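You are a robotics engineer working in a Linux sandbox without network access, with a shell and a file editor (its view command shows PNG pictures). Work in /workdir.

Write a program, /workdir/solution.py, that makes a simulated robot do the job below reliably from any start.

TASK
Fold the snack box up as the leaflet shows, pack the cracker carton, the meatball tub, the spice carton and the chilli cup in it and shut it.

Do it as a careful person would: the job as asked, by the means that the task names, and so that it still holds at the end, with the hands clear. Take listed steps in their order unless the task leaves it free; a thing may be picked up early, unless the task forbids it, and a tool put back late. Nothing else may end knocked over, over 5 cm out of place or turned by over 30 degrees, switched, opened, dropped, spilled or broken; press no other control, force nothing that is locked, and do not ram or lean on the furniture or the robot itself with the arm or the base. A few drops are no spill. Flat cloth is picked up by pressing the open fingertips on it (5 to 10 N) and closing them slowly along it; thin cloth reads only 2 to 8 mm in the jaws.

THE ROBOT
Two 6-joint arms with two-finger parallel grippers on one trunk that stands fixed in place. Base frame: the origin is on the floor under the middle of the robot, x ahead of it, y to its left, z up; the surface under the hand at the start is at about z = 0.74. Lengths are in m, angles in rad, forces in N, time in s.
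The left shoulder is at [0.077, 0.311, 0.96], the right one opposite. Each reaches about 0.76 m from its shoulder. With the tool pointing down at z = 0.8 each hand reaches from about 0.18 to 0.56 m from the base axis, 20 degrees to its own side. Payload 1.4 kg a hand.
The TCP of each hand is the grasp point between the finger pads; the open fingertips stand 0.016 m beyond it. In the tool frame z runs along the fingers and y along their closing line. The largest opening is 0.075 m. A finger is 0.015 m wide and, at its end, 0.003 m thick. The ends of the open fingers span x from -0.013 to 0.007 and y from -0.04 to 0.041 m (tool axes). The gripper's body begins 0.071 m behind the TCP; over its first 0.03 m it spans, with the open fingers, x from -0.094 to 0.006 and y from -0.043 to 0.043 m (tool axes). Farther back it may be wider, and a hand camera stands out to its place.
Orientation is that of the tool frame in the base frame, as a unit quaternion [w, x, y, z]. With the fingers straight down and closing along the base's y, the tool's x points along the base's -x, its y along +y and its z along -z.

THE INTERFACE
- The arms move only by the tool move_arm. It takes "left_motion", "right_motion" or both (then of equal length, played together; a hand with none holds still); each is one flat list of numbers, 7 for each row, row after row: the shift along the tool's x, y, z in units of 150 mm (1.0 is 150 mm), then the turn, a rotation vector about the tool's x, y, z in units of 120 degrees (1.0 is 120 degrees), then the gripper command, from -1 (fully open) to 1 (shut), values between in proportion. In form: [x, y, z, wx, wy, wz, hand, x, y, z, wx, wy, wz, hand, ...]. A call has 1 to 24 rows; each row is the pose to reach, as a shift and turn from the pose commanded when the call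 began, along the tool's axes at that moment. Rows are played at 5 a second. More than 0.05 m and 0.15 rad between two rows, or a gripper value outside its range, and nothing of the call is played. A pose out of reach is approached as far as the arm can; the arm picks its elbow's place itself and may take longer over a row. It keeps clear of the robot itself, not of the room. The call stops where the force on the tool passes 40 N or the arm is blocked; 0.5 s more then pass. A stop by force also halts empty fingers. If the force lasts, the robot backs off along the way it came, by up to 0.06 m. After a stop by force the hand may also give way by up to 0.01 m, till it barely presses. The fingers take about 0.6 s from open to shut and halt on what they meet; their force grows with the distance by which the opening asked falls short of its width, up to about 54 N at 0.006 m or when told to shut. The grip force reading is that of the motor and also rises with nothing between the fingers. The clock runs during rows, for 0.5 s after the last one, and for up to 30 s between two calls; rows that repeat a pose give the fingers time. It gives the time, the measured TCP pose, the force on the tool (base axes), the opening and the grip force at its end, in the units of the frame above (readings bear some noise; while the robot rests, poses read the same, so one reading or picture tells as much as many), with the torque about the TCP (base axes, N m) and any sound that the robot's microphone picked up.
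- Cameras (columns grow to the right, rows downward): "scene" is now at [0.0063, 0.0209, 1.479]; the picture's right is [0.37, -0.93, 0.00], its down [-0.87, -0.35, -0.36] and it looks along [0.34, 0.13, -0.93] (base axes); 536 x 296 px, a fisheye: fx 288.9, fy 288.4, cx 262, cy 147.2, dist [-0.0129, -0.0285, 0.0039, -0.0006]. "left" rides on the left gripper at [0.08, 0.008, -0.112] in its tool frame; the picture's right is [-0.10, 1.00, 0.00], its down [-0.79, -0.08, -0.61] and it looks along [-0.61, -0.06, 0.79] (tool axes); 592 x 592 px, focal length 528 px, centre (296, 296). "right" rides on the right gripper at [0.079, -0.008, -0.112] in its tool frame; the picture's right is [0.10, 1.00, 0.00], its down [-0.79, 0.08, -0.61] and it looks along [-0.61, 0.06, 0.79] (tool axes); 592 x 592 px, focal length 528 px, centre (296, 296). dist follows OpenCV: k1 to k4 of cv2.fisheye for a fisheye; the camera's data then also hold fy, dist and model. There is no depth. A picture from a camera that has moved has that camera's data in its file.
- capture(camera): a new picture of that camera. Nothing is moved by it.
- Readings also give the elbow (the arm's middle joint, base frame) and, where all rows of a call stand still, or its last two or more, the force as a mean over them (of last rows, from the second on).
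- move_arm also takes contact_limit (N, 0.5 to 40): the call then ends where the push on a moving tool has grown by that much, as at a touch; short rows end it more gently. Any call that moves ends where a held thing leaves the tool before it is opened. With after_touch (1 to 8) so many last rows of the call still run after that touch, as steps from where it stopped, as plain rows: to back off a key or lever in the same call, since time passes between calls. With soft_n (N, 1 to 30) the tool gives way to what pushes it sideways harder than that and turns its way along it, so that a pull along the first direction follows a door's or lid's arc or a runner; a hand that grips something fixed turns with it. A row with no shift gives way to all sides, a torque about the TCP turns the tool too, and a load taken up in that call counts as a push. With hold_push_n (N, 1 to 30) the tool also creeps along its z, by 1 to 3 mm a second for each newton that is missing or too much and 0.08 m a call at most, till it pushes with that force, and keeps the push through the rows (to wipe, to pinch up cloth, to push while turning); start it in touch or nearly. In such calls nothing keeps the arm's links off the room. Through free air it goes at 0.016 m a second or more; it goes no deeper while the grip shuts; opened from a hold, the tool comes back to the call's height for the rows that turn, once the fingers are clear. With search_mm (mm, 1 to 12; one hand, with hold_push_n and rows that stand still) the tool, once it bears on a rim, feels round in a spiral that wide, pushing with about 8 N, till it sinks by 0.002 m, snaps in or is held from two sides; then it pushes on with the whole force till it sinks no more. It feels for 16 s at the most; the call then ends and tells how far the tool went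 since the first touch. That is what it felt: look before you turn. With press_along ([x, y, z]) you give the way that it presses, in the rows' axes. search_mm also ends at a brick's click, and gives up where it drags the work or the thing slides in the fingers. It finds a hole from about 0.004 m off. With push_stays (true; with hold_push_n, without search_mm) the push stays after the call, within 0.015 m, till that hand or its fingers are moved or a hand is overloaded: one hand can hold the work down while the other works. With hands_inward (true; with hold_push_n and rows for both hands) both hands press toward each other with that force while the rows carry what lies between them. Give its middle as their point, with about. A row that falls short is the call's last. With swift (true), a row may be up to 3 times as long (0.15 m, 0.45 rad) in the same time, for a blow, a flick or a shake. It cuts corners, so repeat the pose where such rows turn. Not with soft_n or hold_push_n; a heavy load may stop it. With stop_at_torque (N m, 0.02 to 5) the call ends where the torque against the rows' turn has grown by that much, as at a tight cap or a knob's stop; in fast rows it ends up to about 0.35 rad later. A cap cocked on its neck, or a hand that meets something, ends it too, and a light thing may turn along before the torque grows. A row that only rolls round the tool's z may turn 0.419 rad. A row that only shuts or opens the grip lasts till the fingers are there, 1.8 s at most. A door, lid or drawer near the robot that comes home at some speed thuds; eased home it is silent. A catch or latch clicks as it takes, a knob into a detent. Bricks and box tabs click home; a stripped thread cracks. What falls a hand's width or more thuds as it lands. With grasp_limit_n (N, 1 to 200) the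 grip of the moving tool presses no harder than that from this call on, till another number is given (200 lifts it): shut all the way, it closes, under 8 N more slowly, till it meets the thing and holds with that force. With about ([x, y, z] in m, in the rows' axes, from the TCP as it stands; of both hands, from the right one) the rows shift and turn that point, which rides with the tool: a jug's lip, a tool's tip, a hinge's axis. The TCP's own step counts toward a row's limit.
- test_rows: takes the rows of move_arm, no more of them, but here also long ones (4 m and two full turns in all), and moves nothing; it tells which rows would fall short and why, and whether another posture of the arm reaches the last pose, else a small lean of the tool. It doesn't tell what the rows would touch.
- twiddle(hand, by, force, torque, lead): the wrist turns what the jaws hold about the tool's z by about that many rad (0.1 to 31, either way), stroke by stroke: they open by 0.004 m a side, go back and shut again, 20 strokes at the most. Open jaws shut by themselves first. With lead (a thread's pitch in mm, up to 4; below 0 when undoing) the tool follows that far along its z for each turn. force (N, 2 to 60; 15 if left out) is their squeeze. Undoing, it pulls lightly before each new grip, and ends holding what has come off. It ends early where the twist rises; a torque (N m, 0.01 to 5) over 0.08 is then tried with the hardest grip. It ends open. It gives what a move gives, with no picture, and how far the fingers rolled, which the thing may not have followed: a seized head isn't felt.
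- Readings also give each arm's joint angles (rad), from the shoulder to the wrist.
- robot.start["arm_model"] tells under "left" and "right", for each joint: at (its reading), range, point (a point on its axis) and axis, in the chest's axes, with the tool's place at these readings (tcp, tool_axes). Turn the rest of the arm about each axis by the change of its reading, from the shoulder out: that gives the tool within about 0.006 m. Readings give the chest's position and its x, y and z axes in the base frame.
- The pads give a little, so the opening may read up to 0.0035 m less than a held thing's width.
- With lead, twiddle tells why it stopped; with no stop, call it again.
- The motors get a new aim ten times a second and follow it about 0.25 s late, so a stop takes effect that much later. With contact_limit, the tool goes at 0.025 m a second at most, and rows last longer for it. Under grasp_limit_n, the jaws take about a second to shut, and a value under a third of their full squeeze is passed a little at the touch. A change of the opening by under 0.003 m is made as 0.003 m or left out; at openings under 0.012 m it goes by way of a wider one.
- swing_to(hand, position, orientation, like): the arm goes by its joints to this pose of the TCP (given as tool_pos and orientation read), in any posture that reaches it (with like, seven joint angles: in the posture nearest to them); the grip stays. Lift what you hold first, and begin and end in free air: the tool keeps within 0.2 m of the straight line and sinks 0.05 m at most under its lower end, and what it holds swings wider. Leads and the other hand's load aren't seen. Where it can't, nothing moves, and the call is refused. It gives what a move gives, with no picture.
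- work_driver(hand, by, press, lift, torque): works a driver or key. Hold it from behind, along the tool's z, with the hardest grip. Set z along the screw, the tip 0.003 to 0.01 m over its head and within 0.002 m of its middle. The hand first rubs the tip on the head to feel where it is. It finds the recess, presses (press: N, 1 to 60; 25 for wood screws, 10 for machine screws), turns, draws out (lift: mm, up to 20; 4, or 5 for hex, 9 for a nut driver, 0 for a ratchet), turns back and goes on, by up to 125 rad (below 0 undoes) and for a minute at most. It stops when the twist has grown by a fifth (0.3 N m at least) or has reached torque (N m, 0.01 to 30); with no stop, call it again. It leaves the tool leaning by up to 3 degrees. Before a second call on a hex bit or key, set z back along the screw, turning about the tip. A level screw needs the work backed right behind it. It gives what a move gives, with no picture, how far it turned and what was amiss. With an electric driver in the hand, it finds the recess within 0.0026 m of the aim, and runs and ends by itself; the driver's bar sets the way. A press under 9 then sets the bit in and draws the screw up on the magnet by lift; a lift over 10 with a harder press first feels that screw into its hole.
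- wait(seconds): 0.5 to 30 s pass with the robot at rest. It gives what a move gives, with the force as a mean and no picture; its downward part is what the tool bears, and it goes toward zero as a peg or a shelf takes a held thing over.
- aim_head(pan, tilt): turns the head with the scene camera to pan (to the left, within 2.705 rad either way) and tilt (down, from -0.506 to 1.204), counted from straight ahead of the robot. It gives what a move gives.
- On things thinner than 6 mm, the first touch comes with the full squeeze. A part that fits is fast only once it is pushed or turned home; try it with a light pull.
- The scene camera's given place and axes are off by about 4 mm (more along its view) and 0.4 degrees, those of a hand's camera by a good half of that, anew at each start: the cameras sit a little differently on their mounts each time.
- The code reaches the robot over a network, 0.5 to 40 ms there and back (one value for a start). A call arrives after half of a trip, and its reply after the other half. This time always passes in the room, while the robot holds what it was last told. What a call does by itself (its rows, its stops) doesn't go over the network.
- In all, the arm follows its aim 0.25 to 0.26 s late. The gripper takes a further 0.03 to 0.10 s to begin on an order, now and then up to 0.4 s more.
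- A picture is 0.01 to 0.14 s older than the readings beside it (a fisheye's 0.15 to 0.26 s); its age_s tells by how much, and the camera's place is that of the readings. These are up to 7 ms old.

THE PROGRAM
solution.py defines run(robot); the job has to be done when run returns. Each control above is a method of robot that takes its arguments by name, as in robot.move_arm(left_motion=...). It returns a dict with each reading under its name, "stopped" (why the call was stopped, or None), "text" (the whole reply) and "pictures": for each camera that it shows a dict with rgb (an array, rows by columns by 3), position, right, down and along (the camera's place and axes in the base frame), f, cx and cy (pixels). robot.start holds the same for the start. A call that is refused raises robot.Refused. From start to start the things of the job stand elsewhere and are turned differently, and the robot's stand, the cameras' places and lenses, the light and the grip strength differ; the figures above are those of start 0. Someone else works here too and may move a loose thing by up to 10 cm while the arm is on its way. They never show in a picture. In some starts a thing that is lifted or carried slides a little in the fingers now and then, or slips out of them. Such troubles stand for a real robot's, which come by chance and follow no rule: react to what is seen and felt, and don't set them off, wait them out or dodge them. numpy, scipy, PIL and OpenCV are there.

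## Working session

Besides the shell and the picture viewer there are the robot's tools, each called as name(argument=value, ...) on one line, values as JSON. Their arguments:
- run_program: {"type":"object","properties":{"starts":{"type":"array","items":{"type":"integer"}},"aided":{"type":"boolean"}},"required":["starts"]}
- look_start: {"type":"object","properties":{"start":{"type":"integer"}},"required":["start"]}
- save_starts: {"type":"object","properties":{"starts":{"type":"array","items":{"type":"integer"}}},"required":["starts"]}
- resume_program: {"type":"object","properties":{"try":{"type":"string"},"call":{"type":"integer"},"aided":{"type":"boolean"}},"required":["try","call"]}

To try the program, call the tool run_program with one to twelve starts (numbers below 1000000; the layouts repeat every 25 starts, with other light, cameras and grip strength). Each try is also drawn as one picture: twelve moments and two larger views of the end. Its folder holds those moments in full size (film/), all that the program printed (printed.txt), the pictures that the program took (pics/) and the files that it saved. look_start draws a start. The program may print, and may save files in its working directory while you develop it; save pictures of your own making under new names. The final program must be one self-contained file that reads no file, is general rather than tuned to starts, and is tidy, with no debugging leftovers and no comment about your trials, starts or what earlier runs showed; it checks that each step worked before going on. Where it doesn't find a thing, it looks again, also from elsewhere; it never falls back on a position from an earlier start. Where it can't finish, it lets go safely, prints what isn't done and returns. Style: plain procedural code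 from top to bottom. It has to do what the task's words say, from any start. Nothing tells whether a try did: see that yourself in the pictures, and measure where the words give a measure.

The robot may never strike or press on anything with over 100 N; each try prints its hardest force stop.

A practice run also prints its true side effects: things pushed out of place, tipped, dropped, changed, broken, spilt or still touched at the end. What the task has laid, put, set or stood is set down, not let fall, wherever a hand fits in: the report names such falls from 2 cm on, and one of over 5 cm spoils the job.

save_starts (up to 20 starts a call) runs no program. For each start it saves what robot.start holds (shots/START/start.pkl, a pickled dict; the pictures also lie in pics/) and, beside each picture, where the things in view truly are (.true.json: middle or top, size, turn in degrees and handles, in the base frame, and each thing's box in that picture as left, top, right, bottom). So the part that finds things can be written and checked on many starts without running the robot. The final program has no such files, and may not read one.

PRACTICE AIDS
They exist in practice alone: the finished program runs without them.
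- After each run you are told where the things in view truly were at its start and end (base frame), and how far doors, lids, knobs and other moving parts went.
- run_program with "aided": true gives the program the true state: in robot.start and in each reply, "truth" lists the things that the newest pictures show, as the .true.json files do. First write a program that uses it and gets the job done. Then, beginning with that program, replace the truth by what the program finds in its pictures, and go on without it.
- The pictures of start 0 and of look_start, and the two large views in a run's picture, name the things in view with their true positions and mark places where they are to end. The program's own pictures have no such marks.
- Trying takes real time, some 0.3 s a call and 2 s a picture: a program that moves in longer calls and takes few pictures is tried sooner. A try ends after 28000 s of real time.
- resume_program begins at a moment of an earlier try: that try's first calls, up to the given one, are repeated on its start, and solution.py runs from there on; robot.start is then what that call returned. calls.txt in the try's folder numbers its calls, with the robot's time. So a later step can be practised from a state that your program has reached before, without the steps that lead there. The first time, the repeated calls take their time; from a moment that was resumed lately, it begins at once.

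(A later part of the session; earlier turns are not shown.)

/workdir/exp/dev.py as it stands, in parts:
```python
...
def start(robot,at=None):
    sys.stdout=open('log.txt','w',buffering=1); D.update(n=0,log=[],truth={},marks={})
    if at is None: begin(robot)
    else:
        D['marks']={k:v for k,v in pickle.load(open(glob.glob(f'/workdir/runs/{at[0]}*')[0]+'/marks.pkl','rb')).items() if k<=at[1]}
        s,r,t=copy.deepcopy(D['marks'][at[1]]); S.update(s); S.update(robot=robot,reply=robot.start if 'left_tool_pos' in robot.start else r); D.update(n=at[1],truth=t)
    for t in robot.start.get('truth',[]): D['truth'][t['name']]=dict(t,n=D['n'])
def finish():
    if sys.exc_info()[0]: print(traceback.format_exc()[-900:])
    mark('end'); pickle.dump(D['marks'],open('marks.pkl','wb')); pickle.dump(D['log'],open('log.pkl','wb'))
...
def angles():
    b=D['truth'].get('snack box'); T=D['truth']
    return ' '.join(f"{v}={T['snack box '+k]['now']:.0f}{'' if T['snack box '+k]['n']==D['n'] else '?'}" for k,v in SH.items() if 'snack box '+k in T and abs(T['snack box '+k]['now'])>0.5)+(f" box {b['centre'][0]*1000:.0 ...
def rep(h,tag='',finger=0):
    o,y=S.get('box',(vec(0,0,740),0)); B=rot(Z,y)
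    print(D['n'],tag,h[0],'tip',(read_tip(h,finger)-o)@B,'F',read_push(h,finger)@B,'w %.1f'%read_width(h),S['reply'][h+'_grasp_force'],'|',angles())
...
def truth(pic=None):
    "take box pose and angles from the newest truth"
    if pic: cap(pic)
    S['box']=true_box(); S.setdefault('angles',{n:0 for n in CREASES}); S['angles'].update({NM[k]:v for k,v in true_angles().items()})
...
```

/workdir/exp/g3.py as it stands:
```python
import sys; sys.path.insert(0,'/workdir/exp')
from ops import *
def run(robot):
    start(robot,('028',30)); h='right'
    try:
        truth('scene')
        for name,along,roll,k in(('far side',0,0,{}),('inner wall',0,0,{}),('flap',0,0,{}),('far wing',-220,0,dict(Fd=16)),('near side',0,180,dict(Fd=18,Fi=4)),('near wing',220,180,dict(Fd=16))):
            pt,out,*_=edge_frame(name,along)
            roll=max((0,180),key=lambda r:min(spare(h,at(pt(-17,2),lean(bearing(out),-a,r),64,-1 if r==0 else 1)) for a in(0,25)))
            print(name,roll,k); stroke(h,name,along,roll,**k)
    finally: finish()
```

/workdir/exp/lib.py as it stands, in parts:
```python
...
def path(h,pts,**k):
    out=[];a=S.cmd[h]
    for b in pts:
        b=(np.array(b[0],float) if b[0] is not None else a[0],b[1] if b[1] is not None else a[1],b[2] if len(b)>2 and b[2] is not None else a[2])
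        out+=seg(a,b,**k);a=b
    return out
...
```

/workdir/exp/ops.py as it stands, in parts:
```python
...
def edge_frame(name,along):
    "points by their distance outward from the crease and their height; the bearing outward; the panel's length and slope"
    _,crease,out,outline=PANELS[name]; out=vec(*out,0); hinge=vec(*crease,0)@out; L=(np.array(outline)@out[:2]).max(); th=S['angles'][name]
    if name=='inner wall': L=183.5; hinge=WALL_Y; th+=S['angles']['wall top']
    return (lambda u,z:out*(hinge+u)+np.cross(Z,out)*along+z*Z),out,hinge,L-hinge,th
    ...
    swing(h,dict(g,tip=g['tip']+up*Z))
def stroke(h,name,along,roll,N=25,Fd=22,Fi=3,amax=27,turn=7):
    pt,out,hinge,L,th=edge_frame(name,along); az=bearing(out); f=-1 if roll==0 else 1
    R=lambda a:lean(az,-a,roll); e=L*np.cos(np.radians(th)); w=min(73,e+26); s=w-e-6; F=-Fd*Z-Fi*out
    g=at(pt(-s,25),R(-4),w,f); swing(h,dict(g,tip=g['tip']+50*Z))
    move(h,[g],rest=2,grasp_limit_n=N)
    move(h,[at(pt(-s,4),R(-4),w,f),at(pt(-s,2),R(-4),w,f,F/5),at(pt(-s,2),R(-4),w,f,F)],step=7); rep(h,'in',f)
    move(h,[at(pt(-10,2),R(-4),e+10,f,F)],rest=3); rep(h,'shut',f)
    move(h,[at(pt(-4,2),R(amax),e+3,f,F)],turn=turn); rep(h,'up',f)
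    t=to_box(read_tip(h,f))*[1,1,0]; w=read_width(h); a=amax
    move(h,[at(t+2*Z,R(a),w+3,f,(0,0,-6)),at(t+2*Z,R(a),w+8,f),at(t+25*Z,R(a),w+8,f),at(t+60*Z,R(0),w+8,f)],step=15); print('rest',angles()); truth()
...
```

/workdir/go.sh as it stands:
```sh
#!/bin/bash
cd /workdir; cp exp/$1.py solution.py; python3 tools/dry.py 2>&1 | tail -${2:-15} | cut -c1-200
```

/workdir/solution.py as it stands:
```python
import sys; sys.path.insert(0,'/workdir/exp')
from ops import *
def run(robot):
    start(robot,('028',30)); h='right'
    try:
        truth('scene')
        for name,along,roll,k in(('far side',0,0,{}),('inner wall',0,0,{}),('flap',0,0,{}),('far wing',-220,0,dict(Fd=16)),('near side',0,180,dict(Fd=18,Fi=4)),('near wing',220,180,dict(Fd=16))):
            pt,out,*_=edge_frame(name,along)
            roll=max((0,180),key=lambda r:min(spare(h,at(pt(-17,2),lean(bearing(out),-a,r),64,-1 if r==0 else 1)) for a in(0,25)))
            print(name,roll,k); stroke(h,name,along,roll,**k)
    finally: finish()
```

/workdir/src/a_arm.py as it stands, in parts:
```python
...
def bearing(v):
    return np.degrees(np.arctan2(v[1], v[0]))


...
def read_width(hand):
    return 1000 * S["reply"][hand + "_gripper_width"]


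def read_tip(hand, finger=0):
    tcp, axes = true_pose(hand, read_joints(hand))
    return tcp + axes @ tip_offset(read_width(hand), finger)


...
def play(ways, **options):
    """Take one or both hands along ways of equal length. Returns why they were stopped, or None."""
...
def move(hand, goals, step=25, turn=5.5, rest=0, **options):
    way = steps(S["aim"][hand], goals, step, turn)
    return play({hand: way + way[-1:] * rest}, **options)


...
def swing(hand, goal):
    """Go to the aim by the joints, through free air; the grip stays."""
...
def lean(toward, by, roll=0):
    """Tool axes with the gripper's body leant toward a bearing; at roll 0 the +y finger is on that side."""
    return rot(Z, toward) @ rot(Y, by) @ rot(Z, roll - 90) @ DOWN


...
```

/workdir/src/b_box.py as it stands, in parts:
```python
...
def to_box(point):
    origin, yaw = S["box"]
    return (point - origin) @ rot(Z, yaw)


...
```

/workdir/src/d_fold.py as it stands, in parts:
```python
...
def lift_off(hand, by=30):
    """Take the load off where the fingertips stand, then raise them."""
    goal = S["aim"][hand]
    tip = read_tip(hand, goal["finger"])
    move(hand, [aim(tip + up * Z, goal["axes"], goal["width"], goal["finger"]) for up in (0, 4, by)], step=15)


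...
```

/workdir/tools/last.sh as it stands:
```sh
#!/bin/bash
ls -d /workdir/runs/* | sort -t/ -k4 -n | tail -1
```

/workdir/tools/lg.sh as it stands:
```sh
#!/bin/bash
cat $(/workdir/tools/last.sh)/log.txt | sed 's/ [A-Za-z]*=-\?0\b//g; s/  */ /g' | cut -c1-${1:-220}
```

resume_program(try="runs/028_start4", call=30, aided=true)

```text
start 4: the program ran to its end; ended at 109 s after 37 calls; force stops 0; side effects: none; picture: runs/038_start4/film.png
truly, at the start (base frame, m): snack box middle [0.392, -0.187, 0.741], turned -180.0 degrees; cracker carton middle [0.344, 0.103, 0.761], turned 144.0 degrees; snack box inside top [0.392, -0.189, 0.743], turned -180.0 degrees; meatball tub middle [0.513, 0.233, 0.762], turned 144.0 degrees; spice carton middle [0.437, 0.128, 0.76], turned 144.0 degrees; chilli cup middle [0.414, 0.225, 0.761], turned 144.0 degrees; snack box right front ear middle [0.275, -0.08, 0.741], turned to -0.0 degrees (shut 90.0, open 0.0); snack box right side middle [0.275, -0.187, 0.741], turned to 0.0 degrees (shut 90.0, open 0.0); goods board middle [0.426, 0.173, 0.746], turned 144.0 degrees; snack box front wall middle [0.391, -0.081, 0.741], turned to -0.0 degrees (shut 90.0, open 0.0); snack box wall top middle [0.391, -0.053, 0.741], turned to -0.0 degrees (shut 90.0, open 0.0); snack box inner wall middle [0.391, -0.025, 0.741], turned to -0.0 degrees (shut 90.0, open 0.0); snack box right back ear middle [0.276, -0.293, 0.741], turned to 0.0 degrees (shut 90.0, open 0.0); snack box back wall middle [0.392, -0.293, 0.741], turned to -0.0 degrees (shut 90.0, open 0.0); snack box left front ear middle [0.507, -0.079, 0.741], turned to -0.0 degrees (shut 90.0, open 0.0); snack box left side middle [0.508, -0.186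, 0.741], turned to 0.0 degrees (shut 90.0, open 0.0)
truly, at the end (base frame, m): snack box middle [0.384, -0.233, 0.742], turned -180.0 degrees; cracker carton middle [0.344, 0.103, 0.761], turned 144.0 degrees; snack box inside top [0.384, -0.234, 0.743], turned -180.0 degrees; meatball tub middle [0.513, 0.233, 0.762], turned 144.0 degrees; spice carton middle [0.437, 0.128, 0.76], turned 144.0 degrees; chilli cup middle [0.414, 0.225, 0.761], turned 144.0 degrees; snack box right lid wing middle [0.279, -0.444, 0.743], turned to 4.6 degrees (shut 90.0, open 0.0); snack box lid middle [0.385, -0.44, 0.741], turned to 0.1 degrees (shut 90.0, open 0.0); snack box right back ear middle [0.268, -0.339, 0.742], turned to 0.0 degrees (shut 90.0, open 0.0); snack box lid flap middle [0.386, -0.536, 0.742], turned to 1.2 degrees (shut 90.0, open 0.0); snack box back wall middle [0.384, -0.339, 0.742], turned to -0.1 degrees (shut 90.0, open 0.0); snack box left lid wing middle [0.491, -0.442, 0.742], turned to 0.9 degrees (shut 90.0, open 0.0); snack box right side middle [0.268, -0.233, 0.742], turned to 0.4 degrees (shut 90.0, open 0.0); snack box left back ear middle [0.5, -0.338, 0.742], turned to 0.0 degrees (shut 90.0, open 0.0); snack box left side middle [0.5, -0.232, 0.742], turned to 0.0 degrees (shut 90.0, open 0.0); snack box right front ear middle [0.267, -0.126, 0.742], turned to 0.1 degrees (shut 90.0, open 0.0)
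truly, parts that move: snack box right front ear turns from 90 (shut) to 0 (open) degrees: -0 at the start, -0 to 0.1 on the way, 0.1 at the end; snack box right side turns from 90 (shut) to 0 (open) degrees: 0 at the start, 0 to 0.4 on the way, 0.4 at the end; snack box front wall turns from 90 (shut) to 0 (open) degrees: -0 at the start, -0 to -0 on the way, 0 at the end; snack box wall top turns from 90 (shut) to 0 (open) degrees: -0 at the start, -0 to 18.8 on the way, 2.7 at the end; snack box inner wall turns from 90 (shut) to 0 (open) degrees: -0 at the start, -1.2 to 14.2 on the way, -1.2 at the end; snack box right back ear turns from 90 (shut) to 0 (open) degrees: 0 at the start, 0 to 0 on the way, 0 at the end; snack box back wall turns from 90 (shut) to 0 (open) degrees: -0 at the start, -0.1 to -0 on the way, -0.1 at the end; snack box left front ear turns from 90 (shut) to 0 (open) degrees: -0 at the start, -0 to -0 on the way, 0 at the end
```

```bash
cd /workdir; tools/lg.sh
```

```text
far side 180 {}
34 in r tip [72.4 3.9 -2. ] F [ -3.1 -0.3 -20.7] w 72.7 0.0 | box 386 -235 1 y0 t0
35 shut r tip [83.8 2.5 -1.9] F [ -3.3 -0. -20.4] w 58.9 0.0 | box 388 -235 0 y0 t0
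36 up r tip [79. 3.3 -1.9] F [ -1. -1. -16.5] w 51.2 0.1 | box 388 -235 0 y0 t0
rest box 387 -235 1 y0 t0
inner wall 0 {}
40 in r tip [ -1.3 116.8 -1.5] F [ 0.2 -3.4 -19.9] w 72.5 0.0 | box 387 -235 1 y0 t0
41 shut r tip [ -0.6 121.4 -0.7] F [ 0.3 -3.6 -20.9] w 63.9 6.5 | box 387 -232 1 y0 t0
42 up r tip [ -2.5 120. -1.5] F [ -0.2 -2.5 -20.4] w 57.1 0.1 | WT=19 IW=14 box 387 -235 1 y0 t0
rest WT=3 IW=-1 box 387 -235 1 y0 t0
flap 180 {}
46 in r tip [ -1.4 -263.6 -2.3] F [ 0.2 3.3 -19.7] w 65.0 0.1 | WT=3? IW=-1? box 387 -235 1 y0 t0
47 shut r tip [ -1.2 -273.3 -1.3] F [ 0.1 3.4 -20. ] w 52.0 4.4 | WT=3? IW=-1? box 387 -236 1 y0 t0
48 up r tip [ -3.2 -272. -2.2] F [ -0.2 2.4 -20.4] w 44.9 0.1 | WT=3? IW=-1? LF=1 box 387 -233 1 y0 t0
rest WT=3? IW=-1? LF=1 box 387 -233 1 y0 t0
far wing 0 {'Fd': 16}
52 in r tip [ 65.8 -222.8 -0.7] F [ -3. 0.3 -14.5] w 66.1 0.0 | WT=3? IW=-1? LF=1 box 387 -233 1 y0 t0
53 shut r tip [ 77.7 -221.5 -1.4] F [ -3.3 -0.1 -15. ] w 51.7 3.2 | WT=3? IW=-1? LF=1 box 388 -233 1 y0 t0
54 up r tip [ 73.7 -222.9 -2.1] F [ -1.9 0.9 -15.6] w 43.0 0.2 | WT=3? IW=-1? LF=1 Wf=1 box 388 -233 1 y0 t0
rest WT=3? IW=-1? LF=1 Wf=1 box 388 -233 1 y0 t0
near side 0 {'Fd': 18, 'Fi': 4}
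58 in r tip [-76.1 1.1 2.1] F [ 5.6 -0.8 -20.6] w 73.1 0.1 | WT=3 IW=-1 LF=1? Wf=1? box 388 -233 1 y0 t0
59 shut r tip [-85.5 0.9 1.9] F [ 5.3 -0.8 -20.2] w 58.8 1.1 | WT=3 IW=-1 LF=1? Wf=1? box 384 -233 0 y0 t0
60 up r tip [-82.2 -0.6 0.8] F [ 3.6 0.2 -18.2] w 51.6 0.0 | WT=3 IW=-1 LF=1? Wf=1? box 384 -233 0 y0 t0
rest WT=3 IW=-1 LF=1? Wf=1? box 384 -233 1 y0 t0
near wing 180 {'Fd': 16}
64 in r tip [ -69.2 -220. 1.6] F [ 3.4 0.2 -15.9] w 66.1 0.1 | WT=3? IW=-1? LF=1 Wf=1 box 384 -233 1 y0 t0
65 shut r tip [ -78.8 -220.6 1.5] F [ 3.6 0.3 -16.3] w 51.6 3.4 | WT=3? IW=-1? LF=1 Wf=1 box 382 -233 1 y0 t0
66 up r tip [ -79. -219.1 0.5] F [ 2.6 -0.3 -15.4] w 42.4 0.1 | WT=3? IW=-1? LF=1 Wn=5 Wf=1 box 384 -233 1 y0 t0
rest WT=3? IW=-1? LF=1 Wn=5 Wf=1 box 384 -233 1 y0 t0
MARK 67 end t=109
```

```bash
cd /workdir; sed 's/ [A-Za-z]*=-\?0\b//g; s/  */ /g; s/ r tip//; s/[A-Za-z]*=-\?[0-9]*? //g; s/ t0//' runs/028_start4/log.txt | sed -n '7,200p' | grep -v "stops so" | cut -c1-120 | head -48
```

```text
far side
33 edge [142.1 1.9 -0.9] F [-2.4 -0.1 -1.7] w 66.3 1.5 | box 386 -235 1 y0
34 in [78.5 0.9 -1. ] F [ -0.5 0.1 -19.5] w 65.5 0.0 | box 386 -235 1 y0
35 shut [85.2 2.3 -1.4] F [ -0.4 -0.2 -17.3] w 56.3 0.1 | box 386 -235 0 y0
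36 8 [82.6 3.3 -0.9] F [ -0.5 -0.2 -17.5] w 54.8 14.1 | Sf=14 box 386 -235 0 y0
37 16 [80.7 2.7 -1.2] F [ -1.3 -0.2 -15.9] w 54.1 10.9 | Sf=23 box 386 -235 0 y0
38 24 [79.3 3.5 -2.4] F [ -2.6 0. -13.9] w 45.7 0.1 | Sf=10 box 384 -235 0 y0
39 rest [79.1 0.8 24.6] F [-1.1 0.6 2.9] w 64.3 0.1 | Sf=10 box 382 -235 1 y0
41 edge [141.7 2.4 -1. ] F [-2.4 -0.2 -1.7] w 64.6 1.3 | Sf=10 box 382 -235 1 y0
42 in [79.8 1.7 -0.9] F [ -0.4 -0. -19.7] w 64.0 0.0 | Sf=10 box 382 -235 1 y0
43 shut [86.2 1.2 -1.5] F [ -0.3 -0.3 -17.7] w 54.6 0.1 | Sf=10 box 383 -235 0 y0
44 8 [86.6 3.5 -0.8] F [ -0.7 -0.2 -16.8] w 48.0 6.0 | Sf=23 box 381 -235 0 y1
45 16 [86. 4.1 -1.1] F [ -1.1 -0.2 -15.9] w 46.0 4.9 | Sf=30 box 380 -235 0 y1
46 24 [83.1 3.8 -2.2] F [ -2.9 0.1 -13.2] w 45.7 3.8 | Sf=38 box 380 -235 0 y1
47 rest [83.1 0.9 24.8] F [-1.4 0.9 2.8] w 62.8 0.1 | Sf=13 box 376 -235 1 y1
near side
50 edge [-148.6 -2.6 0.3] F [ 3. -0.3 -5.5] w 66.1 1.1 | Sf=13 box 376 -235 1 y1
 >> 51 right hand out of reach, approached as far as the arm can: row 5 (row 5: the arm would meet the robot's body; sho
51 in [-87.2 1.2 2.2] F [ 2.4 -1.3 -23.4] w 65.5 0.0 | Sf=13 box 376 -235 1 y1
52 shut [-92.2 1.1 1.6] F [ 3.1 -2.1 -28.3] w 55.2 0.2 | Sf=13 box 373 -235 0 y1
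53 8 [-92. 0.1 2.2] F [ -0.2 -0.1 -20.4] w 47.5 0.1 | Sf=13 box 374 -234 0 y1
54 rest [-76. 5.1 34.3] F [-0.3 -0.3 -5.4] w 63.8 0.1 | Sf=13 box 375 -234 1 y1
56 edge [-111.9 9.1 6. ] F [ 0.6 -0.4 -10.7] w 66.8 0.1 | Sf=13 box 375 -234 1 y1
57 in [-46.3 5.4 5.4] F [ 3.7 -2. -26.4] w 66.5 0.2 | Sf=13 box 375 -234 1 y1
58 shut [-55.3 4.3 3.4] F [ 4.4 -2.9 -30.9] w 56.3 0.0 | Sf=13 box 375 -234 0 y1
59 8 [-56.8 3.8 1.9] F [ 0.1 -0.8 -22.1] w 46.6 0.1 | Sf=13 box 374 -234 0 y1
60 rest [-41. 9.4 36.8] F [ 0.2 -0.5 -6.7] w 64.5 0.2 | Sf=13 box 375 -234 1 y1
inner wall
63 edge [ -0.4 185.8 -0.1] F [ 0.3 -2.4 -2. ] w 69.8 1.3 | Sf=13 box 375 -234 1 y1
64 in [ 0.3 118.2 -0.4] F [ 0.2 -0.8 -18.5] w 69.0 0.0 | Sf=13 box 375 -234 1 y1
65 shut [ 0. 125.3 -0.1] F [ 0.5 -0.4 -16.7] w 61.1 9.0 | Sf=13 box 375 -232 1 y1
66 8 [ 0.9 122.8 0.1] F [ 0. -0.4 -18.1] w 59.8 9.8 | Sf=13 WT=8 IW=7 box 375 -232 1 y1
67 16 [ 0.6 125.8 0.1] F [ -0.1 -1.5 -15.9] w 54.4 6.8 | Sf=13 WT=11 IW=11 box 375 -233 1 y1
68 24 [ 1. 126.8 0.3] F [ -0.2 -1.9 -15. ] w 50.5 0.0 | Sf=13 box 375 -235 1 y1
69 rest [ -0.5 126.7 25.5] F [ 0.4 -1. 2.1] w 69.4 0.1 | Sf=13 box 375 -236 1 y1
71 edge [ -2. 186.2 0.1] F [ 0.4 -2.4 -1.9] w 69.8 1.2 | Sf=13 box 375 -236 1 y1
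72 in [ -2.5 120.6 -0.6] F [ 0.3 -1. -18.1] w 69.1 0.0 | Sf=13 box 375 -236 1 y1
73 shut [ -2.4 126.2 -0.2] F [ 0.5 -0.5 -16.6] w 60.9 4.7 | Sf=13 box 375 -233 1 y1
74 8 [ -1.7 123.5 0.1] F [ 0.2 -0.6 -17.7] w 59.8 9.5 | Sf=13 WT=8 IW=7 box 375 -233 1 y1
75 16 [ -1.3 126.7 0.5] F [ 0.1 -1.1 -16.4] w 51.9 0.0 | Sf=13 box 376 -236 1 y1
76 rest [ -2.8 126.7 24.7] F [ 0.5 -1. 2.6] w 69.0 0.1 | Sf=13 box 376 -237 1 y1
flap
79 edge [ -0.4 -325.9 -0.3] F [ 0.4 2.4 -2.2] w 57.1 1.5 | Sf=13 box 376 -237 1 y1
80 in [ -1. -272.8 -1.3] F [ 0.1 0.8 -18.6] w 56.9 0.0 | Sf=13 box 376 -237 1 y1
81 shut [ 0.1 -273.7 -0.7] F [ 0.5 0.7 -16. ] w 52.6 13.6 | Sf=13 box 376 -238 1 y1
82 8 [ -0. -272.1 -0.7] F [ 0. 0.1 -18.1] w 52.0 9.8 | Sf=13 LF=15 box 376 -238 1 y1
83 16 [ -0.3 -272.1 -0.5] F [ -0. 0.6 -17. ] w 50.5 9.1 | Sf=13 LF=25 box 376 -238 1 y1
84 24 [ 0.2 -274.6 -0.3] F [ -0.2 1.5 -15.6] w 44.4 2.7 | Sf=13 LF=31 box 376 -235 1 y1
```

```bash
cd /workdir; cat > exp/g6.py <<'E'
import sys; sys.path.insert(0,'/workdir/exp')
from ops import *
def probe(h,name,along,roll,Fd):
    pt,out,hinge,L,th=edge_frame(name,along); az=bearing(out); f=-1 if roll==0 else 1
    R=lambda a:lean(az,-a,roll); e=L; w=min(73,e+26); s=w-e-6; F=-Fd*Z
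    g=at(pt(-s,25),R(2),w,f); swing(h,dict(g,tip=g['tip']+50*Z))
    move(h,[g],rest=2,grasp_limit_n=14)
    move(h,[at(pt(-s,4),R(2),w,f),at(pt(-s,2),R(2),w,f,F/5),at(pt(-s,2),R(2),w,f,F)],step=7); rep(h,'in',f)
    o=[]
    for a in np.arange(1,-7,-0.8):
        move(h,[at(pt(-s,2),R(a),w,f,F)]); o.append((a,read_tip(h,-f)[2]-read_tip(h,f)[2],read_tip(h,f)[2]-740))
    print(np.array(o).T); lift_off(h,60)
def run(robot):
    start(robot,('028',30)); h='right'
    try:
        truth('scene')
        for name,along,roll,Fd in(('far side',0,0,18),('far side',0,180,18),('inner wall',0,0,18),('flap',0,180,18),('near side',0,0,15),('near side',0,180,15)):
            print(name,roll); probe(h,name,along,roll,Fd)
    finally: finish()
E
./go.sh g6 5
```

```text
call 111 ['run:18', 'probe:11'] row 0 right body -5
call 112 ['run:18', 'probe:11'] row 0 right body -7
call 113 ['run:18', 'probe:11'] row 0 right body -10
call 114 ['run:18', 'probe:11'] row 0 right body -12
call 115 ['run:18', 'probe:12', 'lift_off:16'] row 0 right body -20 .. row 8 right body 3
```

resume_program(try="runs/028_start4", call=30, aided=true)

```text
start 4: the program ran to its end; ended at 130 s after 85 calls; force stops 0; side effects: none; picture: runs/039_start4/film.png
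truly, at the start (base frame, m): snack box middle [0.392, -0.187, 0.741], turned -180.0 degrees; cracker carton middle [0.344, 0.103, 0.761], turned 144.0 degrees; snack box inside top [0.392, -0.189, 0.743], turned -180.0 degrees; meatball tub middle [0.513, 0.233, 0.762], turned 144.0 degrees; spice carton middle [0.437, 0.128, 0.76], turned 144.0 degrees; chilli cup middle [0.414, 0.225, 0.761], turned 144.0 degrees; snack box right front ear middle [0.275, -0.08, 0.741], turned to -0.0 degrees (shut 90.0, open 0.0); snack box right side middle [0.275, -0.187, 0.741], turned to 0.0 degrees (shut 90.0, open 0.0); goods board middle [0.426, 0.173, 0.746], turned 144.0 degrees; snack box front wall middle [0.391, -0.081, 0.741], turned to -0.0 degrees (shut 90.0, open 0.0); snack box wall top middle [0.391, -0.053, 0.741], turned to -0.0 degrees (shut 90.0, open 0.0); snack box inner wall middle [0.391, -0.025, 0.741], turned to -0.0 degrees (shut 90.0, open 0.0); snack box right back ear middle [0.276, -0.293, 0.741], turned to 0.0 degrees (shut 90.0, open 0.0); snack box back wall middle [0.392, -0.293, 0.741], turned to -0.0 degrees (shut 90.0, open 0.0); snack box left front ear middle [0.507, -0.079, 0.741], turned to -0.0 degrees (shut 90.0, open 0.0); snack box left side middle [0.508, -0.186, 0.741], turned to 0.0 degrees (shut 90.0, open 0.0)
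truly, at the end (base frame, m): snack box middle [0.386, -0.235, 0.742], turned -180.0 degrees; cracker carton middle [0.344, 0.103, 0.761], turned 144.0 degrees; snack box inside top [0.386, -0.236, 0.743], turned -180.0 degrees; meatball tub middle [0.513, 0.233, 0.762], turned 144.0 degrees; spice carton middle [0.437, 0.128, 0.76], turned 144.0 degrees; chilli cup middle [0.414, 0.225, 0.761], turned 144.0 degrees; snack box right side middle [0.269, -0.235, 0.742], turned to 0.0 degrees (shut 90.0, open 0.0); snack box right back ear middle [0.27, -0.341, 0.742], turned to 0.0 degrees (shut 90.0, open 0.0); snack box right front ear middle [0.269, -0.127, 0.742], turned to 0.0 degrees (shut 90.0, open 0.0); snack box front wall middle [0.385, -0.128, 0.742], turned to 0.0 degrees (shut 90.0, open 0.0); snack box back wall middle [0.386, -0.341, 0.741], turned to -0.0 degrees (shut 90.0, open 0.0); snack box wall top middle [0.385, -0.1, 0.742], turned to 0.1 degrees (shut 90.0, open 0.0); snack box inner wall middle [0.385, -0.073, 0.742], turned to -0.0 degrees (shut 90.0, open 0.0); snack box right lid wing middle [0.28, -0.445, 0.742], turned to 0.0 degrees (shut 90.0, open 0.0); snack box left side middle [0.502, -0.234, 0.742], turned to 0.0 degrees (shut 90.0, open 0.0); snack box lid middle [0.386, -0.442, 0.741], turned to -0.0 degrees (shut 90.0, open 0.0)
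truly, parts that move: snack box right front ear turns from 90 (shut) to 0 (open) degrees: -0 at the start, -0 to -0 on the way, 0 at the end; snack box right side turns from 90 (shut) to 0 (open) degrees: 0 at the start, 0 to 0 on the way, 0 at the end; snack box front wall turns from 90 (shut) to 0 (open) degrees: -0 at the start, -0 to -0 on the way, 0 at the end; snack box wall top turns from 90 (shut) to 0 (open) degrees: -0 at the start, -0 to 0.1 on the way, 0.1 at the end; snack box inner wall turns from 90 (shut) to 0 (open) degrees: -0 at the start, -0 to -0 on the way, -0 at the end; snack box right back ear turns from 90 (shut) to 0 (open) degrees: 0 at the start, 0 to 0 on the way, 0 at the end; snack box back wall turns from 90 (shut) to 0 (open) degrees: -0 at the start, -0 to -0 on the way, -0 at the end; snack box left front ear turns from 90 (shut) to 0 (open) degrees: -0 at the start, -0 to -0 on the way, 0 at the end
```

```bash
cd /workdir; tools/lg.sh
```

```text
far side 0
34 in r tip [71. -2.5 -1.5] F [ -0.1 -0.1 -17.1] w 72.9 0.0 | box 386 -235 0 y0 t0
[[ 1. 0.2 -0.6 -1.4 -2.2 -3. -3.8 -4.6 -5.4 -6.2]
 [ 0.6 -0.7 -1.5 -2.1 -3.1 -4.1 -4.8 -6.2 -6.9 -7.9]
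 [-1.3 -1.2 -1.4 -1.4 -1.5 -0.5 0.1 1.7 2. 3.2]]
far side 180
48 in r tip [71.5 1.2 -1.5] F [ -0.1 -0. -16.8] w 72.9 0.1 | box 386 -235 0 y0 t0
[[ 1. 0.2 -0.6 -1.4 -2.2 -3. -3.8 -4.6 -5.4 -6.2]
 [ 0.9 -0.6 -1.5 -2.1 -3.1 -3.5 -4.9 -5.3 -6.7 -7.3]
 [-1.4 -1.7 -1.4 -1.4 -1.4 -1. 0.3 0.6 1.9 2.5]]
inner wall 0
62 in r tip [ -1.6 116. -0.7] F [ -0.1 -0. -16.3] w 73.1 0.0 | box 386 -235 1 y0 t0
[[ 1. 0.2 -0.6 -1.4 -2.2 -3. -3.8 -4.6 -5.4 -6.2]
 [ 1.2 0.3 -1.1 -1.4 -2.4 -2.7 -3. -3.4 -3.8 -4.4]
 [-0.9 0.3 -0.5 -0. -0.6 -0.3 -0.4 -0.1 0.4 1. ]]
flap 180
76 in r tip [ -1.3 -263.9 -1.2] F [ -0.1 0.2 -16.1] w 67.0 0.1 | box 386 -234 1 y0 t0
[[ 1. 0.2 -0.6 -1.4 -2.2 -3. -3.8 -4.6 -5.4 -6.2]
 [ 1.1 0.9 -1. -1.2 -2.1 -2.9 -3.1 -3.6 -3.7 -4.4]
 [-1.1 -0.9 -1.1 -0.6 -1.4 -1.2 -0.5 -0.9 -0.7 -0.1]]
near side 0
90 in r tip [-78.4 0.9 1. ] F [ 0.4 -0.4 -15.1] w 71.1 0.0 | box 386 -235 0 y0 t0
[[ 1. 0.2 -0.6 -1.4 -2.2 -3. -3.8 -4.6 -5.4 -6.2]
 [ 2.2 1.5 0.2 -0.5 -1.4 -2.2 -2.3 -3.1 -3.4 -5. ]
 [ 1.5 1.3 1.4 1.6 0.6 1.2 1.3 1.6 1.4 3.4]]
near side 180
104 in r tip [-80.2 -0.9 1.1] F [ 0.2 0.1 -15.2] w 71.1 0.0 | box 386 -235 0 y0 t0
[[ 1. 0.2 -0.6 -1.4 -2.2 -3. -3.8 -4.6 -5.4 -6.2]
 [ 2.4 1.1 0.6 -0.3 -2. -1.7 -1.8 -2.8 -2.8 -2.8]
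 [ 1.5 1.4 1.6 1.5 1.7 0.5 0.6 1.5 1.5 1.5]]
MARK 115 end t=130
```

```bash
cd /workdir; python3 - <<'E'
s=open('exp/ops.py').read()
i=s.index('def stroke'); j=s.index('OTHER=')
s=s[:i]+'''def stroke(h,name,along,roll,N=13,Fd=21,amax=30,turn=5,a0=-3):
    pt,out,hinge,L,th=edge_frame(name,along); az=bearing(out); f=-1 if roll==0 else 1
    R=lambda a:lean(az,-a,roll); e=L*np.cos(np.radians(th)); w=min(74,e+28); s=w-e-5; F=-Fd*Z-out; a=a0
    g=at(pt(-s,25),R(a),w,f); swing(h,dict(g,tip=g['tip']+50*Z))
    move(h,[g],rest=2,grasp_limit_n=N)
    move(h,[at(pt(-s,4),R(a),w,f),at(pt(-s,2),R(a),w,f,F/5),at(pt(-s,2),R(a),w,f,F)],step=7); rep(h,'in',f)
    place=lambda:to_box(read_tip(h,f))@out-hinge
    while S['reply'][h+'_grasp_force']<7 and w>e+6:
        u=place(); w-=3.2
        move(h,[at(pt(u,2),R(a),w,f,F)],rest=1); print('  a %.1f in %.1f out %.1f grip %.1f'%(a,place(),place()+read_width(h)-e,S['reply'][h+'_grasp_force']))
        if place()-u>1.5: a+=0.7
    u=place(); w=read_width(h)
    for a in (amax/2,amax):
        move(h,[at(pt(u,2),R(a),w-1,f,F,6)],turn=turn); rep(h,'up',f)
    t=to_box(read_tip(h,f))*[1,1,0]; w=read_width(h); a=amax
    move(h,[at(t+2*Z,R(a),w+3,f,(0,0,-6)),at(t+2*Z,R(a),w+8,f),at(t+25*Z,R(a),w+8,f),at(t+60*Z,R(0),w+8,f)],step=15); print('rest',angles()); truth()
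'''+s[j:]
open('exp/ops.py','w').write(s)
E
sed -i "s/dict(Fd=18,Fi=4)/dict(Fd=17)/; s/dict(Fd=16)/{}/" exp/g3.py; sed -i "s/ 's\/ \[A-Za-z\]\*=-\\\\?0\\\\b\/\/g;/ 's\/[A-Za-z]*=-\\\\?[0-9]*? \/\/g; s\/ t0\/\/; s\/ r tip\/\/;/" tools/lg.sh; cat tools/lg.sh; ./go.sh g3 5
```

```text
#!/bin/bash
cat $(/workdir/tools/last.sh)/log.txt | sed 's/[A-Za-z]*=-\?[0-9]*? //g; s/ t0//; s/ r tip//; s/  */ /g' | cut -c1-${1:-220}
call 99 ['run:10'] row 0 right body -4 .. row 1 right body -4
call 100 ['run:10'] row 0 right body -13 .. row 1 right body -13
call 101 ['run:10'] row 0 right body -20 .. row 1 right body -20
call 102 ['run:10'] row 0 right body -24 .. row 1 right body -24
call 103 ['run:10'] row 0 right body -12 .. row 1 right body -2
```

resume_program(try="runs/028_start4", call=30, aided=true)

```text
start 4: the program ran to its end; ended at 128 s after 56 calls; force stops 0; side effects: none; picture: runs/040_start4/film.png
truly, at the start (base frame, m): snack box middle [0.392, -0.187, 0.741], turned -180.0 degrees; cracker carton middle [0.344, 0.103, 0.761], turned 144.0 degrees; snack box inside top [0.392, -0.189, 0.743], turned -180.0 degrees; meatball tub middle [0.513, 0.233, 0.762], turned 144.0 degrees; spice carton middle [0.437, 0.128, 0.76], turned 144.0 degrees; chilli cup middle [0.414, 0.225, 0.761], turned 144.0 degrees; snack box right front ear middle [0.275, -0.08, 0.741], turned to -0.0 degrees (shut 90.0, open 0.0); snack box right side middle [0.275, -0.187, 0.741], turned to 0.0 degrees (shut 90.0, open 0.0); goods board middle [0.426, 0.173, 0.746], turned 144.0 degrees; snack box front wall middle [0.391, -0.081, 0.741], turned to -0.0 degrees (shut 90.0, open 0.0); snack box wall top middle [0.391, -0.053, 0.741], turned to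 -0.0 degrees (shut 90.0, open 0.0); snack box inner wall middle [0.391, -0.025, 0.741], turned to -0.0 degrees (shut 90.0, open 0.0); snack box right back ear middle [0.276, -0.293, 0.741], turned to 0.0 degrees (shut 90.0, open 0.0); snack box back wall middle [0.392, -0.293, 0.741], turned to -0.0 degrees (shut 90.0, open 0.0); snack box left front ear middle [0.507, -0.079, 0.741], turned to -0.0 degrees (shut 90.0, open 0.0); snack box left side middle [0.508, -0.186, 0.741], turned to 0.0 degrees (shut 90.0, open 0.0)
truly, at the end (base frame, m): snack box middle [0.381, -0.234, 0.742], turned -180.0 degrees; cracker carton middle [0.344, 0.103, 0.761], turned 144.0 degrees; snack box inside top [0.381, -0.236, 0.743], turned -180.0 degrees; meatball tub middle [0.513, 0.233, 0.762], turned 144.0 degrees; spice carton middle [0.437, 0.128, 0.76], turned 144.0 degrees; chilli cup middle [0.414, 0.225, 0.761], turned 144.0 degrees; snack box right lid wing middle [0.275, -0.445, 0.743], turned to 6.0 degrees (shut 90.0, open 0.0); snack box lid middle [0.381, -0.441, 0.741], turned to 0.0 degrees (shut 90.0, open 0.0); snack box right back ear middle [0.265, -0.34, 0.742], turned to 0.0 degrees (shut 90.0, open 0.0); snack box lid flap middle [0.381, -0.537, 0.748], turned to 17.7 degrees (shut 90.0, open 0.0); snack box back wall middle [0.381, -0.34, 0.742], turned to -0.1 degrees (shut 90.0, open 0.0); snack box left lid wing middle [0.487, -0.444, 0.742], turned to 0.8 degrees (shut 90.0, open 0.0); snack box right side middle [0.264, -0.234, 0.742], turned to 1.3 degrees (shut 90.0, open 0.0); snack box left back ear middle [0.497, -0.339, 0.743], turned to 0.0 degrees (shut 90.0, open 0.0); snack box left side middle [0.497, -0.233, 0.743], turned to 3.5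 degrees (shut 90.0, open 0.0); snack box right front ear middle [0.264, -0.127, 0.742], turned to 0.0 degrees (shut 90.0, open 0.0)
truly, parts that move: snack box right front ear turns from 90 (shut) to 0 (open) degrees: -0 at the start, -0 to -0 on the way, 0 at the end; snack box right side turns from 90 (shut) to 0 (open) degrees: 0 at the start, 0 to 1.3 on the way, 1.3 at the end; snack box front wall turns from 90 (shut) to 0 (open) degrees: -0 at the start, -0 to -0 on the way, 0 at the end; snack box wall top turns from 90 (shut) to 0 (open) degrees: -0 at the start, -0 to 25.3 on the way, 6.6 at the end; snack box inner wall turns from 90 (shut) to 0 (open) degrees: -0 at the start, -0.1 to 15.3 on the way, 0.1 at the end; snack box right back ear turns from 90 (shut) to 0 (open) degrees: 0 at the start, 0 to 0 on the way, 0 at the end; snack box back wall turns from 90 (shut) to 0 (open) degrees: -0 at the start, -0.1 to -0 on the way, -0.1 at the end; snack box left front ear turns from 90 (shut) to 0 (open) degrees: -0 at the start, -0 to -0 on the way, 0 at the end
```

```bash
cd /workdir; tools/lg.sh
```

```text
far side 180 {}
34 in [71. 2.8 -2.2] F [ -1.2 -0.1 -19.5] w 73.6 0.0 | box 386 -235 1 y0
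 a -3.0 in -17.7 out 3.7 grip 0.0
 a -2.3 in -18.0 out 0.4 grip 0.0
 a -2.3 in -17.8 out -0.7 grip 9.4
38 up [68.8 3.7 -2.1] F [ -0.9 -0.7 -19.3] w 59.8 0.1 | Sf=4 box 386 -235 0 y0
39 up [68. 3.7 -1.7] F [ -0.2 -0.9 -17.4] w 59.5 0.1 | Sf=4 box 386 -235 0 y0
rest Sf=4 box 386 -235 1 y0
inner wall 0 {}
43 in [ -0.8 115.8 -1.1] F [ 0.1 -1.3 -19.4] w 73.8 0.0 | Sf=4 box 386 -235 1 y0
 a -3.0 in -13.8 out 5.0 grip 4.6
 a -3.0 in -13.0 out 2.9 grip 0.4
 a -3.0 in -12.7 out 1.2 grip 13.4
47 up [ -0.2 117.3 -0.2] F [ -0.3 -1.4 -18.8] w 64.2 9.1 | Sf=4 WT=12 IW=12 box 386 -233 1 y0
48 up [ 0.3 117.7 -0.1] F [ -0.4 -1.2 -18.6] w 60.7 6.7 | Sf=4 WT=25 IW=15 box 386 -233 1 y0
rest Sf=4 WT=7 box 386 -233 1 y0
flap 180 {}
52 in [ -0.1 -261.3 -2.1] F [ -0.1 1.1 -19.2] w 68.3 0.1 | Sf=4 box 386 -233 1 y0
 a -3.0 in -22.5 out 2.6 grip 2.6
 a -3.0 in -22.1 out 1.1 grip 6.1
 a -3.0 in -22.4 out 0.7 grip 14.5
56 up [ -0.8 -261.3 -0.9] F [ -0.3 1. -18.6] w 60.7 9.8 | Sf=4 LF=27 box 386 -234 1 y0
57 up [ -1. -260.7 -0.8] F [ -0.4 1.3 -17.8] w 56.3 0.1 | Sf=4 LF=18 box 386 -234 1 y0
rest Sf=4 LF=18 box 386 -234 1 y0
far wing 0 {}
61 in [ 61.8 -222.2 -2.5] F [ -1.2 0. -19.1] w 69.4 0.0 | Sf=4 LF=18 box 386 -234 1 y0
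 a -3.0 in -22.8 out 2.5 grip 0.0
 a -2.3 in -23.8 out 0.2 grip 7.6
64 up [ 59.8 -222.9 -1.8] F [ -0.9 0.5 -19.7] w 58.9 0.0 | Sf=4 LF=18 Wf=1 box 386 -234 1 y0
65 up [ 57.2 -222.5 -2.4] F [ -0.7 0.8 -17.7] w 58.7 0.0 | Sf=4 LF=18 Wf=1 box 386 -234 1 y0
rest Sf=4 LF=18 Wf=1 box 386 -234 1 y0
near side 0 {'Fd': 17}
69 in [-75.9 1.4 0.8] F [ 1.9 -0.7 -18. ] w 73.5 0.0 | Sf=4 WT=7 box 386 -234 0 y0
 a -3.0 in -13.6 out 7.6 grip 0.0
 a -2.3 in -11.1 out 7.0 grip 0.0
 a -1.6 in -10.5 out 4.9 grip 1.9
 a -1.6 in -9.8 out 4.4 grip 8.9
74 up [-79.8 0.8 1.3] F [ 0.4 0.2 -15.9] w 55.6 0.1 | Sn=1 Sf=4 WT=7 box 382 -233 0 y0
75 up [-78.2 0.3 1. ] F [ 0.6 0.3 -15.8] w 55.4 0.1 | Sn=1 Sf=4 WT=7 box 382 -233 0 y0
rest Sn=1 Sf=4 WT=7 box 382 -233 1 y0
near wing 180 {'Fd': 16}
79 in [ -65.7 -220.4 0.4] F [ 1.2 0.2 -15.1] w 69.4 0.0 | Sn=1 Sf=4 LF=18 Wf=1 box 382 -233 1 y0
 a -3.0 in -19.1 out 6.2 grip 0.0
 a -2.3 in -18.7 out 3.6 grip 0.1
 a -2.3 in -16.8 out 2.1 grip 6.2
 a -1.6 in -15.6 out 1.8 grip 8.1
84 up [ -71.9 -219.1 0.8] F [ 0.4 -0.4 -15.3] w 50.3 0.0 | Sn=1 Sf=4 LF=18 Wn=6 Wf=1 box 381 -234 1 y0
85 up [ -70.4 -219. 0.3] F [ 0.6 -0.5 -14. ] w 49.8 0.0 | Sn=1 Sf=4 LF=18 Wn=6 Wf=1 box 381 -234 1 y0
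rest Sn=1 Sf=4 LF=18 Wn=6 Wf=1 box 381 -234 1 y0
MARK 86 end t=128
```

```bash
cd /workdir; python3 - <<'E'
s=open('exp/ops.py').read()
s=s.replace('''    for a in (amax/2,amax):
        move(h,[at(pt(u,2),R(a),w-1,f,F,6)],turn=turn); rep(h,'up',f)
''','''    play({h:[at(pt(u+2.5*k,2),R(a+(amax-a)*k/4),w-1-3.2*k,f,F) for k in(1,2,3,4)]}); rep(h,'up',f)
''').replace("N=13,Fd=21,amax=30","N=200,Fd=21,amax=28")
open('exp/ops.py','w').write(s)
E
./go.sh g3 1
```

```text
call 98 ['run:10'] row 0 right body -11
```

resume_program(try="runs/028_start4", call=30, aided=true)

```text
start 4: the program ran to its end; ended at 121 s after 51 calls; force stops 0; side effects: none; picture: runs/041_start4/film.png
truly, at the start (base frame, m): snack box middle [0.392, -0.187, 0.741], turned -180.0 degrees; cracker carton middle [0.344, 0.103, 0.761], turned 144.0 degrees; snack box inside top [0.392, -0.189, 0.743], turned -180.0 degrees; meatball tub middle [0.513, 0.233, 0.762], turned 144.0 degrees; spice carton middle [0.437, 0.128, 0.76], turned 144.0 degrees; chilli cup middle [0.414, 0.225, 0.761], turned 144.0 degrees; snack box right front ear middle [0.275, -0.08, 0.741], turned to -0.0 degrees (shut 90.0, open 0.0); snack box right side middle [0.275, -0.187, 0.741], turned to 0.0 degrees (shut 90.0, open 0.0); goods board middle [0.426, 0.173, 0.746], turned 144.0 degrees; snack box front wall middle [0.391, -0.081, 0.741], turned to -0.0 degrees (shut 90.0, open 0.0); snack box wall top middle [0.391, -0.053, 0.741], turned to -0.0 degrees (shut 90.0, open 0.0); snack box inner wall middle [0.391, -0.025, 0.741], turned to -0.0 degrees (shut 90.0, open 0.0); snack box right back ear middle [0.276, -0.293, 0.741], turned to 0.0 degrees (shut 90.0, open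 0.0); snack box back wall middle [0.392, -0.293, 0.741], turned to -0.0 degrees (shut 90.0, open 0.0); snack box left front ear middle [0.507, -0.079, 0.741], turned to -0.0 degrees (shut 90.0, open 0.0); snack box left side middle [0.508, -0.186, 0.741], turned to 0.0 degrees (shut 90.0, open 0.0)
truly, at the end (base frame, m): snack box middle [0.379, -0.235, 0.742], turned -179.0 degrees; cracker carton middle [0.344, 0.103, 0.761], turned 144.0 degrees; snack box inside top [0.379, -0.237, 0.743], turned -179.0 degrees; meatball tub middle [0.513, 0.233, 0.762], turned 144.0 degrees; spice carton middle [0.437, 0.128, 0.76], turned 144.0 degrees; chilli cup middle [0.414, 0.225, 0.761], turned 144.0 degrees; snack box right lid wing middle [0.276, -0.447, 0.742], turned to 0.1 degrees (shut 90.0, open 0.0); snack box lid middle [0.382, -0.443, 0.741], turned to 0.0 degrees (shut 90.0, open 0.0); snack box right back ear middle [0.264, -0.342, 0.742], turned to 0.0 degrees (shut 90.0, open 0.0); snack box lid flap middle [0.383, -0.539, 0.742], turned to 0.1 degrees (shut 90.0, open 0.0); snack box back wall middle [0.38, -0.342, 0.742], turned to -0.0 degrees (shut 90.0, open 0.0); snack box left lid wing middle [0.487, -0.444, 0.742], turned to 0.1 degrees (shut 90.0, open 0.0); snack box right side middle [0.263, -0.237, 0.742], turned to 0.3 degrees (shut 90.0, open 0.0); snack box left back ear middle [0.496, -0.34, 0.742], turned to 0.0 degrees (shut 90.0, open 0.0); snack box left side middle [0.495, -0.234, 0.742], turned to 0.1 degrees (shut 90.0, open 0.0); snack box right front ear middle [0.262, -0.129, 0.742], turned to 0.0 degrees (shut 90.0, open 0.0)
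truly, parts that move: snack box right front ear turns from 90 (shut) to 0 (open) degrees: -0 at the start, -0 to -0 on the way, 0 at the end; snack box right side turns from 90 (shut) to 0 (open) degrees: 0 at the start, 0 to 1.1 on the way, 0.3 at the end; snack box front wall turns from 90 (shut) to 0 (open) degrees: -0 at the start, -0 to 0.1 on the way, 0.1 at the end; snack box wall top turns from 90 (shut) to 0 (open) degrees: -0 at the start, -0 to 0.5 on the way, 0.4 at the end; snack box inner wall turns from 90 (shut) to 0 (open) degrees: -0 at the start, -0.3 to -0 on the way, -0.3 at the end; snack box right back ear turns from 90 (shut) to 0 (open) degrees: 0 at the start, 0 to 0 on the way, 0 at the end; snack box back wall turns from 90 (shut) to 0 (open) degrees: -0 at the start, -0.1 to -0 on the way, -0 at the end; snack box left front ear turns from 90 (shut) to 0 (open) degrees: -0 at the start, -0 to -0 on the way, 0 at the end
```

```bash
cd /workdir; tools/lg.sh
```

```text
far side 180 {}
34 in [70.9 4.1 -2.2] F [ -1.2 -0.2 -19. ] w 73.6 0.2 | box 386 -235 1 y0
 a -3.0 in -17.7 out 3.9 grip 0.0
 a -2.3 in -17.5 out 0.9 grip 0.0
 a -2.3 in -17.5 out -0.3 grip 10.2
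38 up [73.6 3.4 -1.9] F [ 0.8 -1.2 -19. ] w 50.8 0.1 | box 381 -235 0 y1
rest box 380 -235 1 y1
inner wall 0 {}
42 in [ -1. 116.2 -1.4] F [ 0.1 -1.3 -18.8] w 74.2 0.0 | box 380 -235 1 y1
 a -3.0 in -13.6 out 5.3 grip 3.7
 a -3.0 in -12.0 out 3.6 grip 2.9
 a -2.3 in -12.6 out 1.0 grip 10.7
46 up [ 0.4 123.3 -0.2] F [ -0.3 -0.3 -20. ] w 51.9 0.1 | box 381 -238 1 y1
rest box 381 -238 1 y1
flap 180 {}
50 in [ -0.3 -260.9 -2. ] F [ -0. 1.2 -18.8] w 68.5 0.0 | box 381 -238 1 y1
 a -3.0 in -22.0 out 3.4 grip 3.0
 a -3.0 in -21.4 out 1.8 grip 9.5
53 up [ -0.6 -265.8 -1.2] F [ -0.3 0.4 -19.8] w 50.3 0.0 | box 381 -236 1 y1
rest box 381 -236 1 y1
far wing 0 {}
57 in [ 63.6 -221.5 -3. ] F [ -1.3 -0. -19. ] w 68.5 0.0 | box 381 -236 1 y1
 a -3.0 in -22.1 out 2.6 grip 0.1
 a -3.0 in -21.7 out 0.2 grip 1.0
 a -3.0 in -20.6 out -0.5 grip 11.8
61 up [ 66.7 -222.3 -2.2] F [ 0.3 0.9 -18.9] w 45.4 0.1 | box 380 -236 1 y0
rest box 380 -236 1 y0
near side 0 {'Fd': 17}
65 in [-76.8 0.6 0.6] F [ 1.7 -0.5 -17.6] w 73.6 0.0 | box 380 -236 1 y0
 a -3.0 in -12.6 out 8.7 grip 0.1
 a -2.3 in -10.3 out 8.0 grip 0.1
 a -1.6 in -9.8 out 5.5 grip 0.0
 a -1.6 in -9.7 out 3.9 grip 6.2
 a -1.6 in -7.9 out 3.6 grip 10.3
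71 up [-84.9 -0.1 1. ] F [ 0.4 0.4 -16.8] w 45.6 0.0 | box 379 -235 0 y0
rest box 379 -235 1 y0
near wing 180 {'Fd': 16}
75 in [ -67.5 -220.4 0.2] F [ 1.2 0.3 -15.1] w 67.9 0.0 | box 379 -235 1 y0
 a -3.0 in -17.2 out 6.6 grip 0.1
 a -2.3 in -16.5 out 4.3 grip 0.6
 a -2.3 in -15.5 out 3.4 grip 4.6
 a -2.3 in -14.5 out 2.0 grip 8.5
80 up [ -76.6 -219.9 0.5] F [ 0.4 -0.5 -15.2] w 42.4 0.1 | box 379 -235 1 y1
rest box 379 -235 1 y1
MARK 81 end t=121
```

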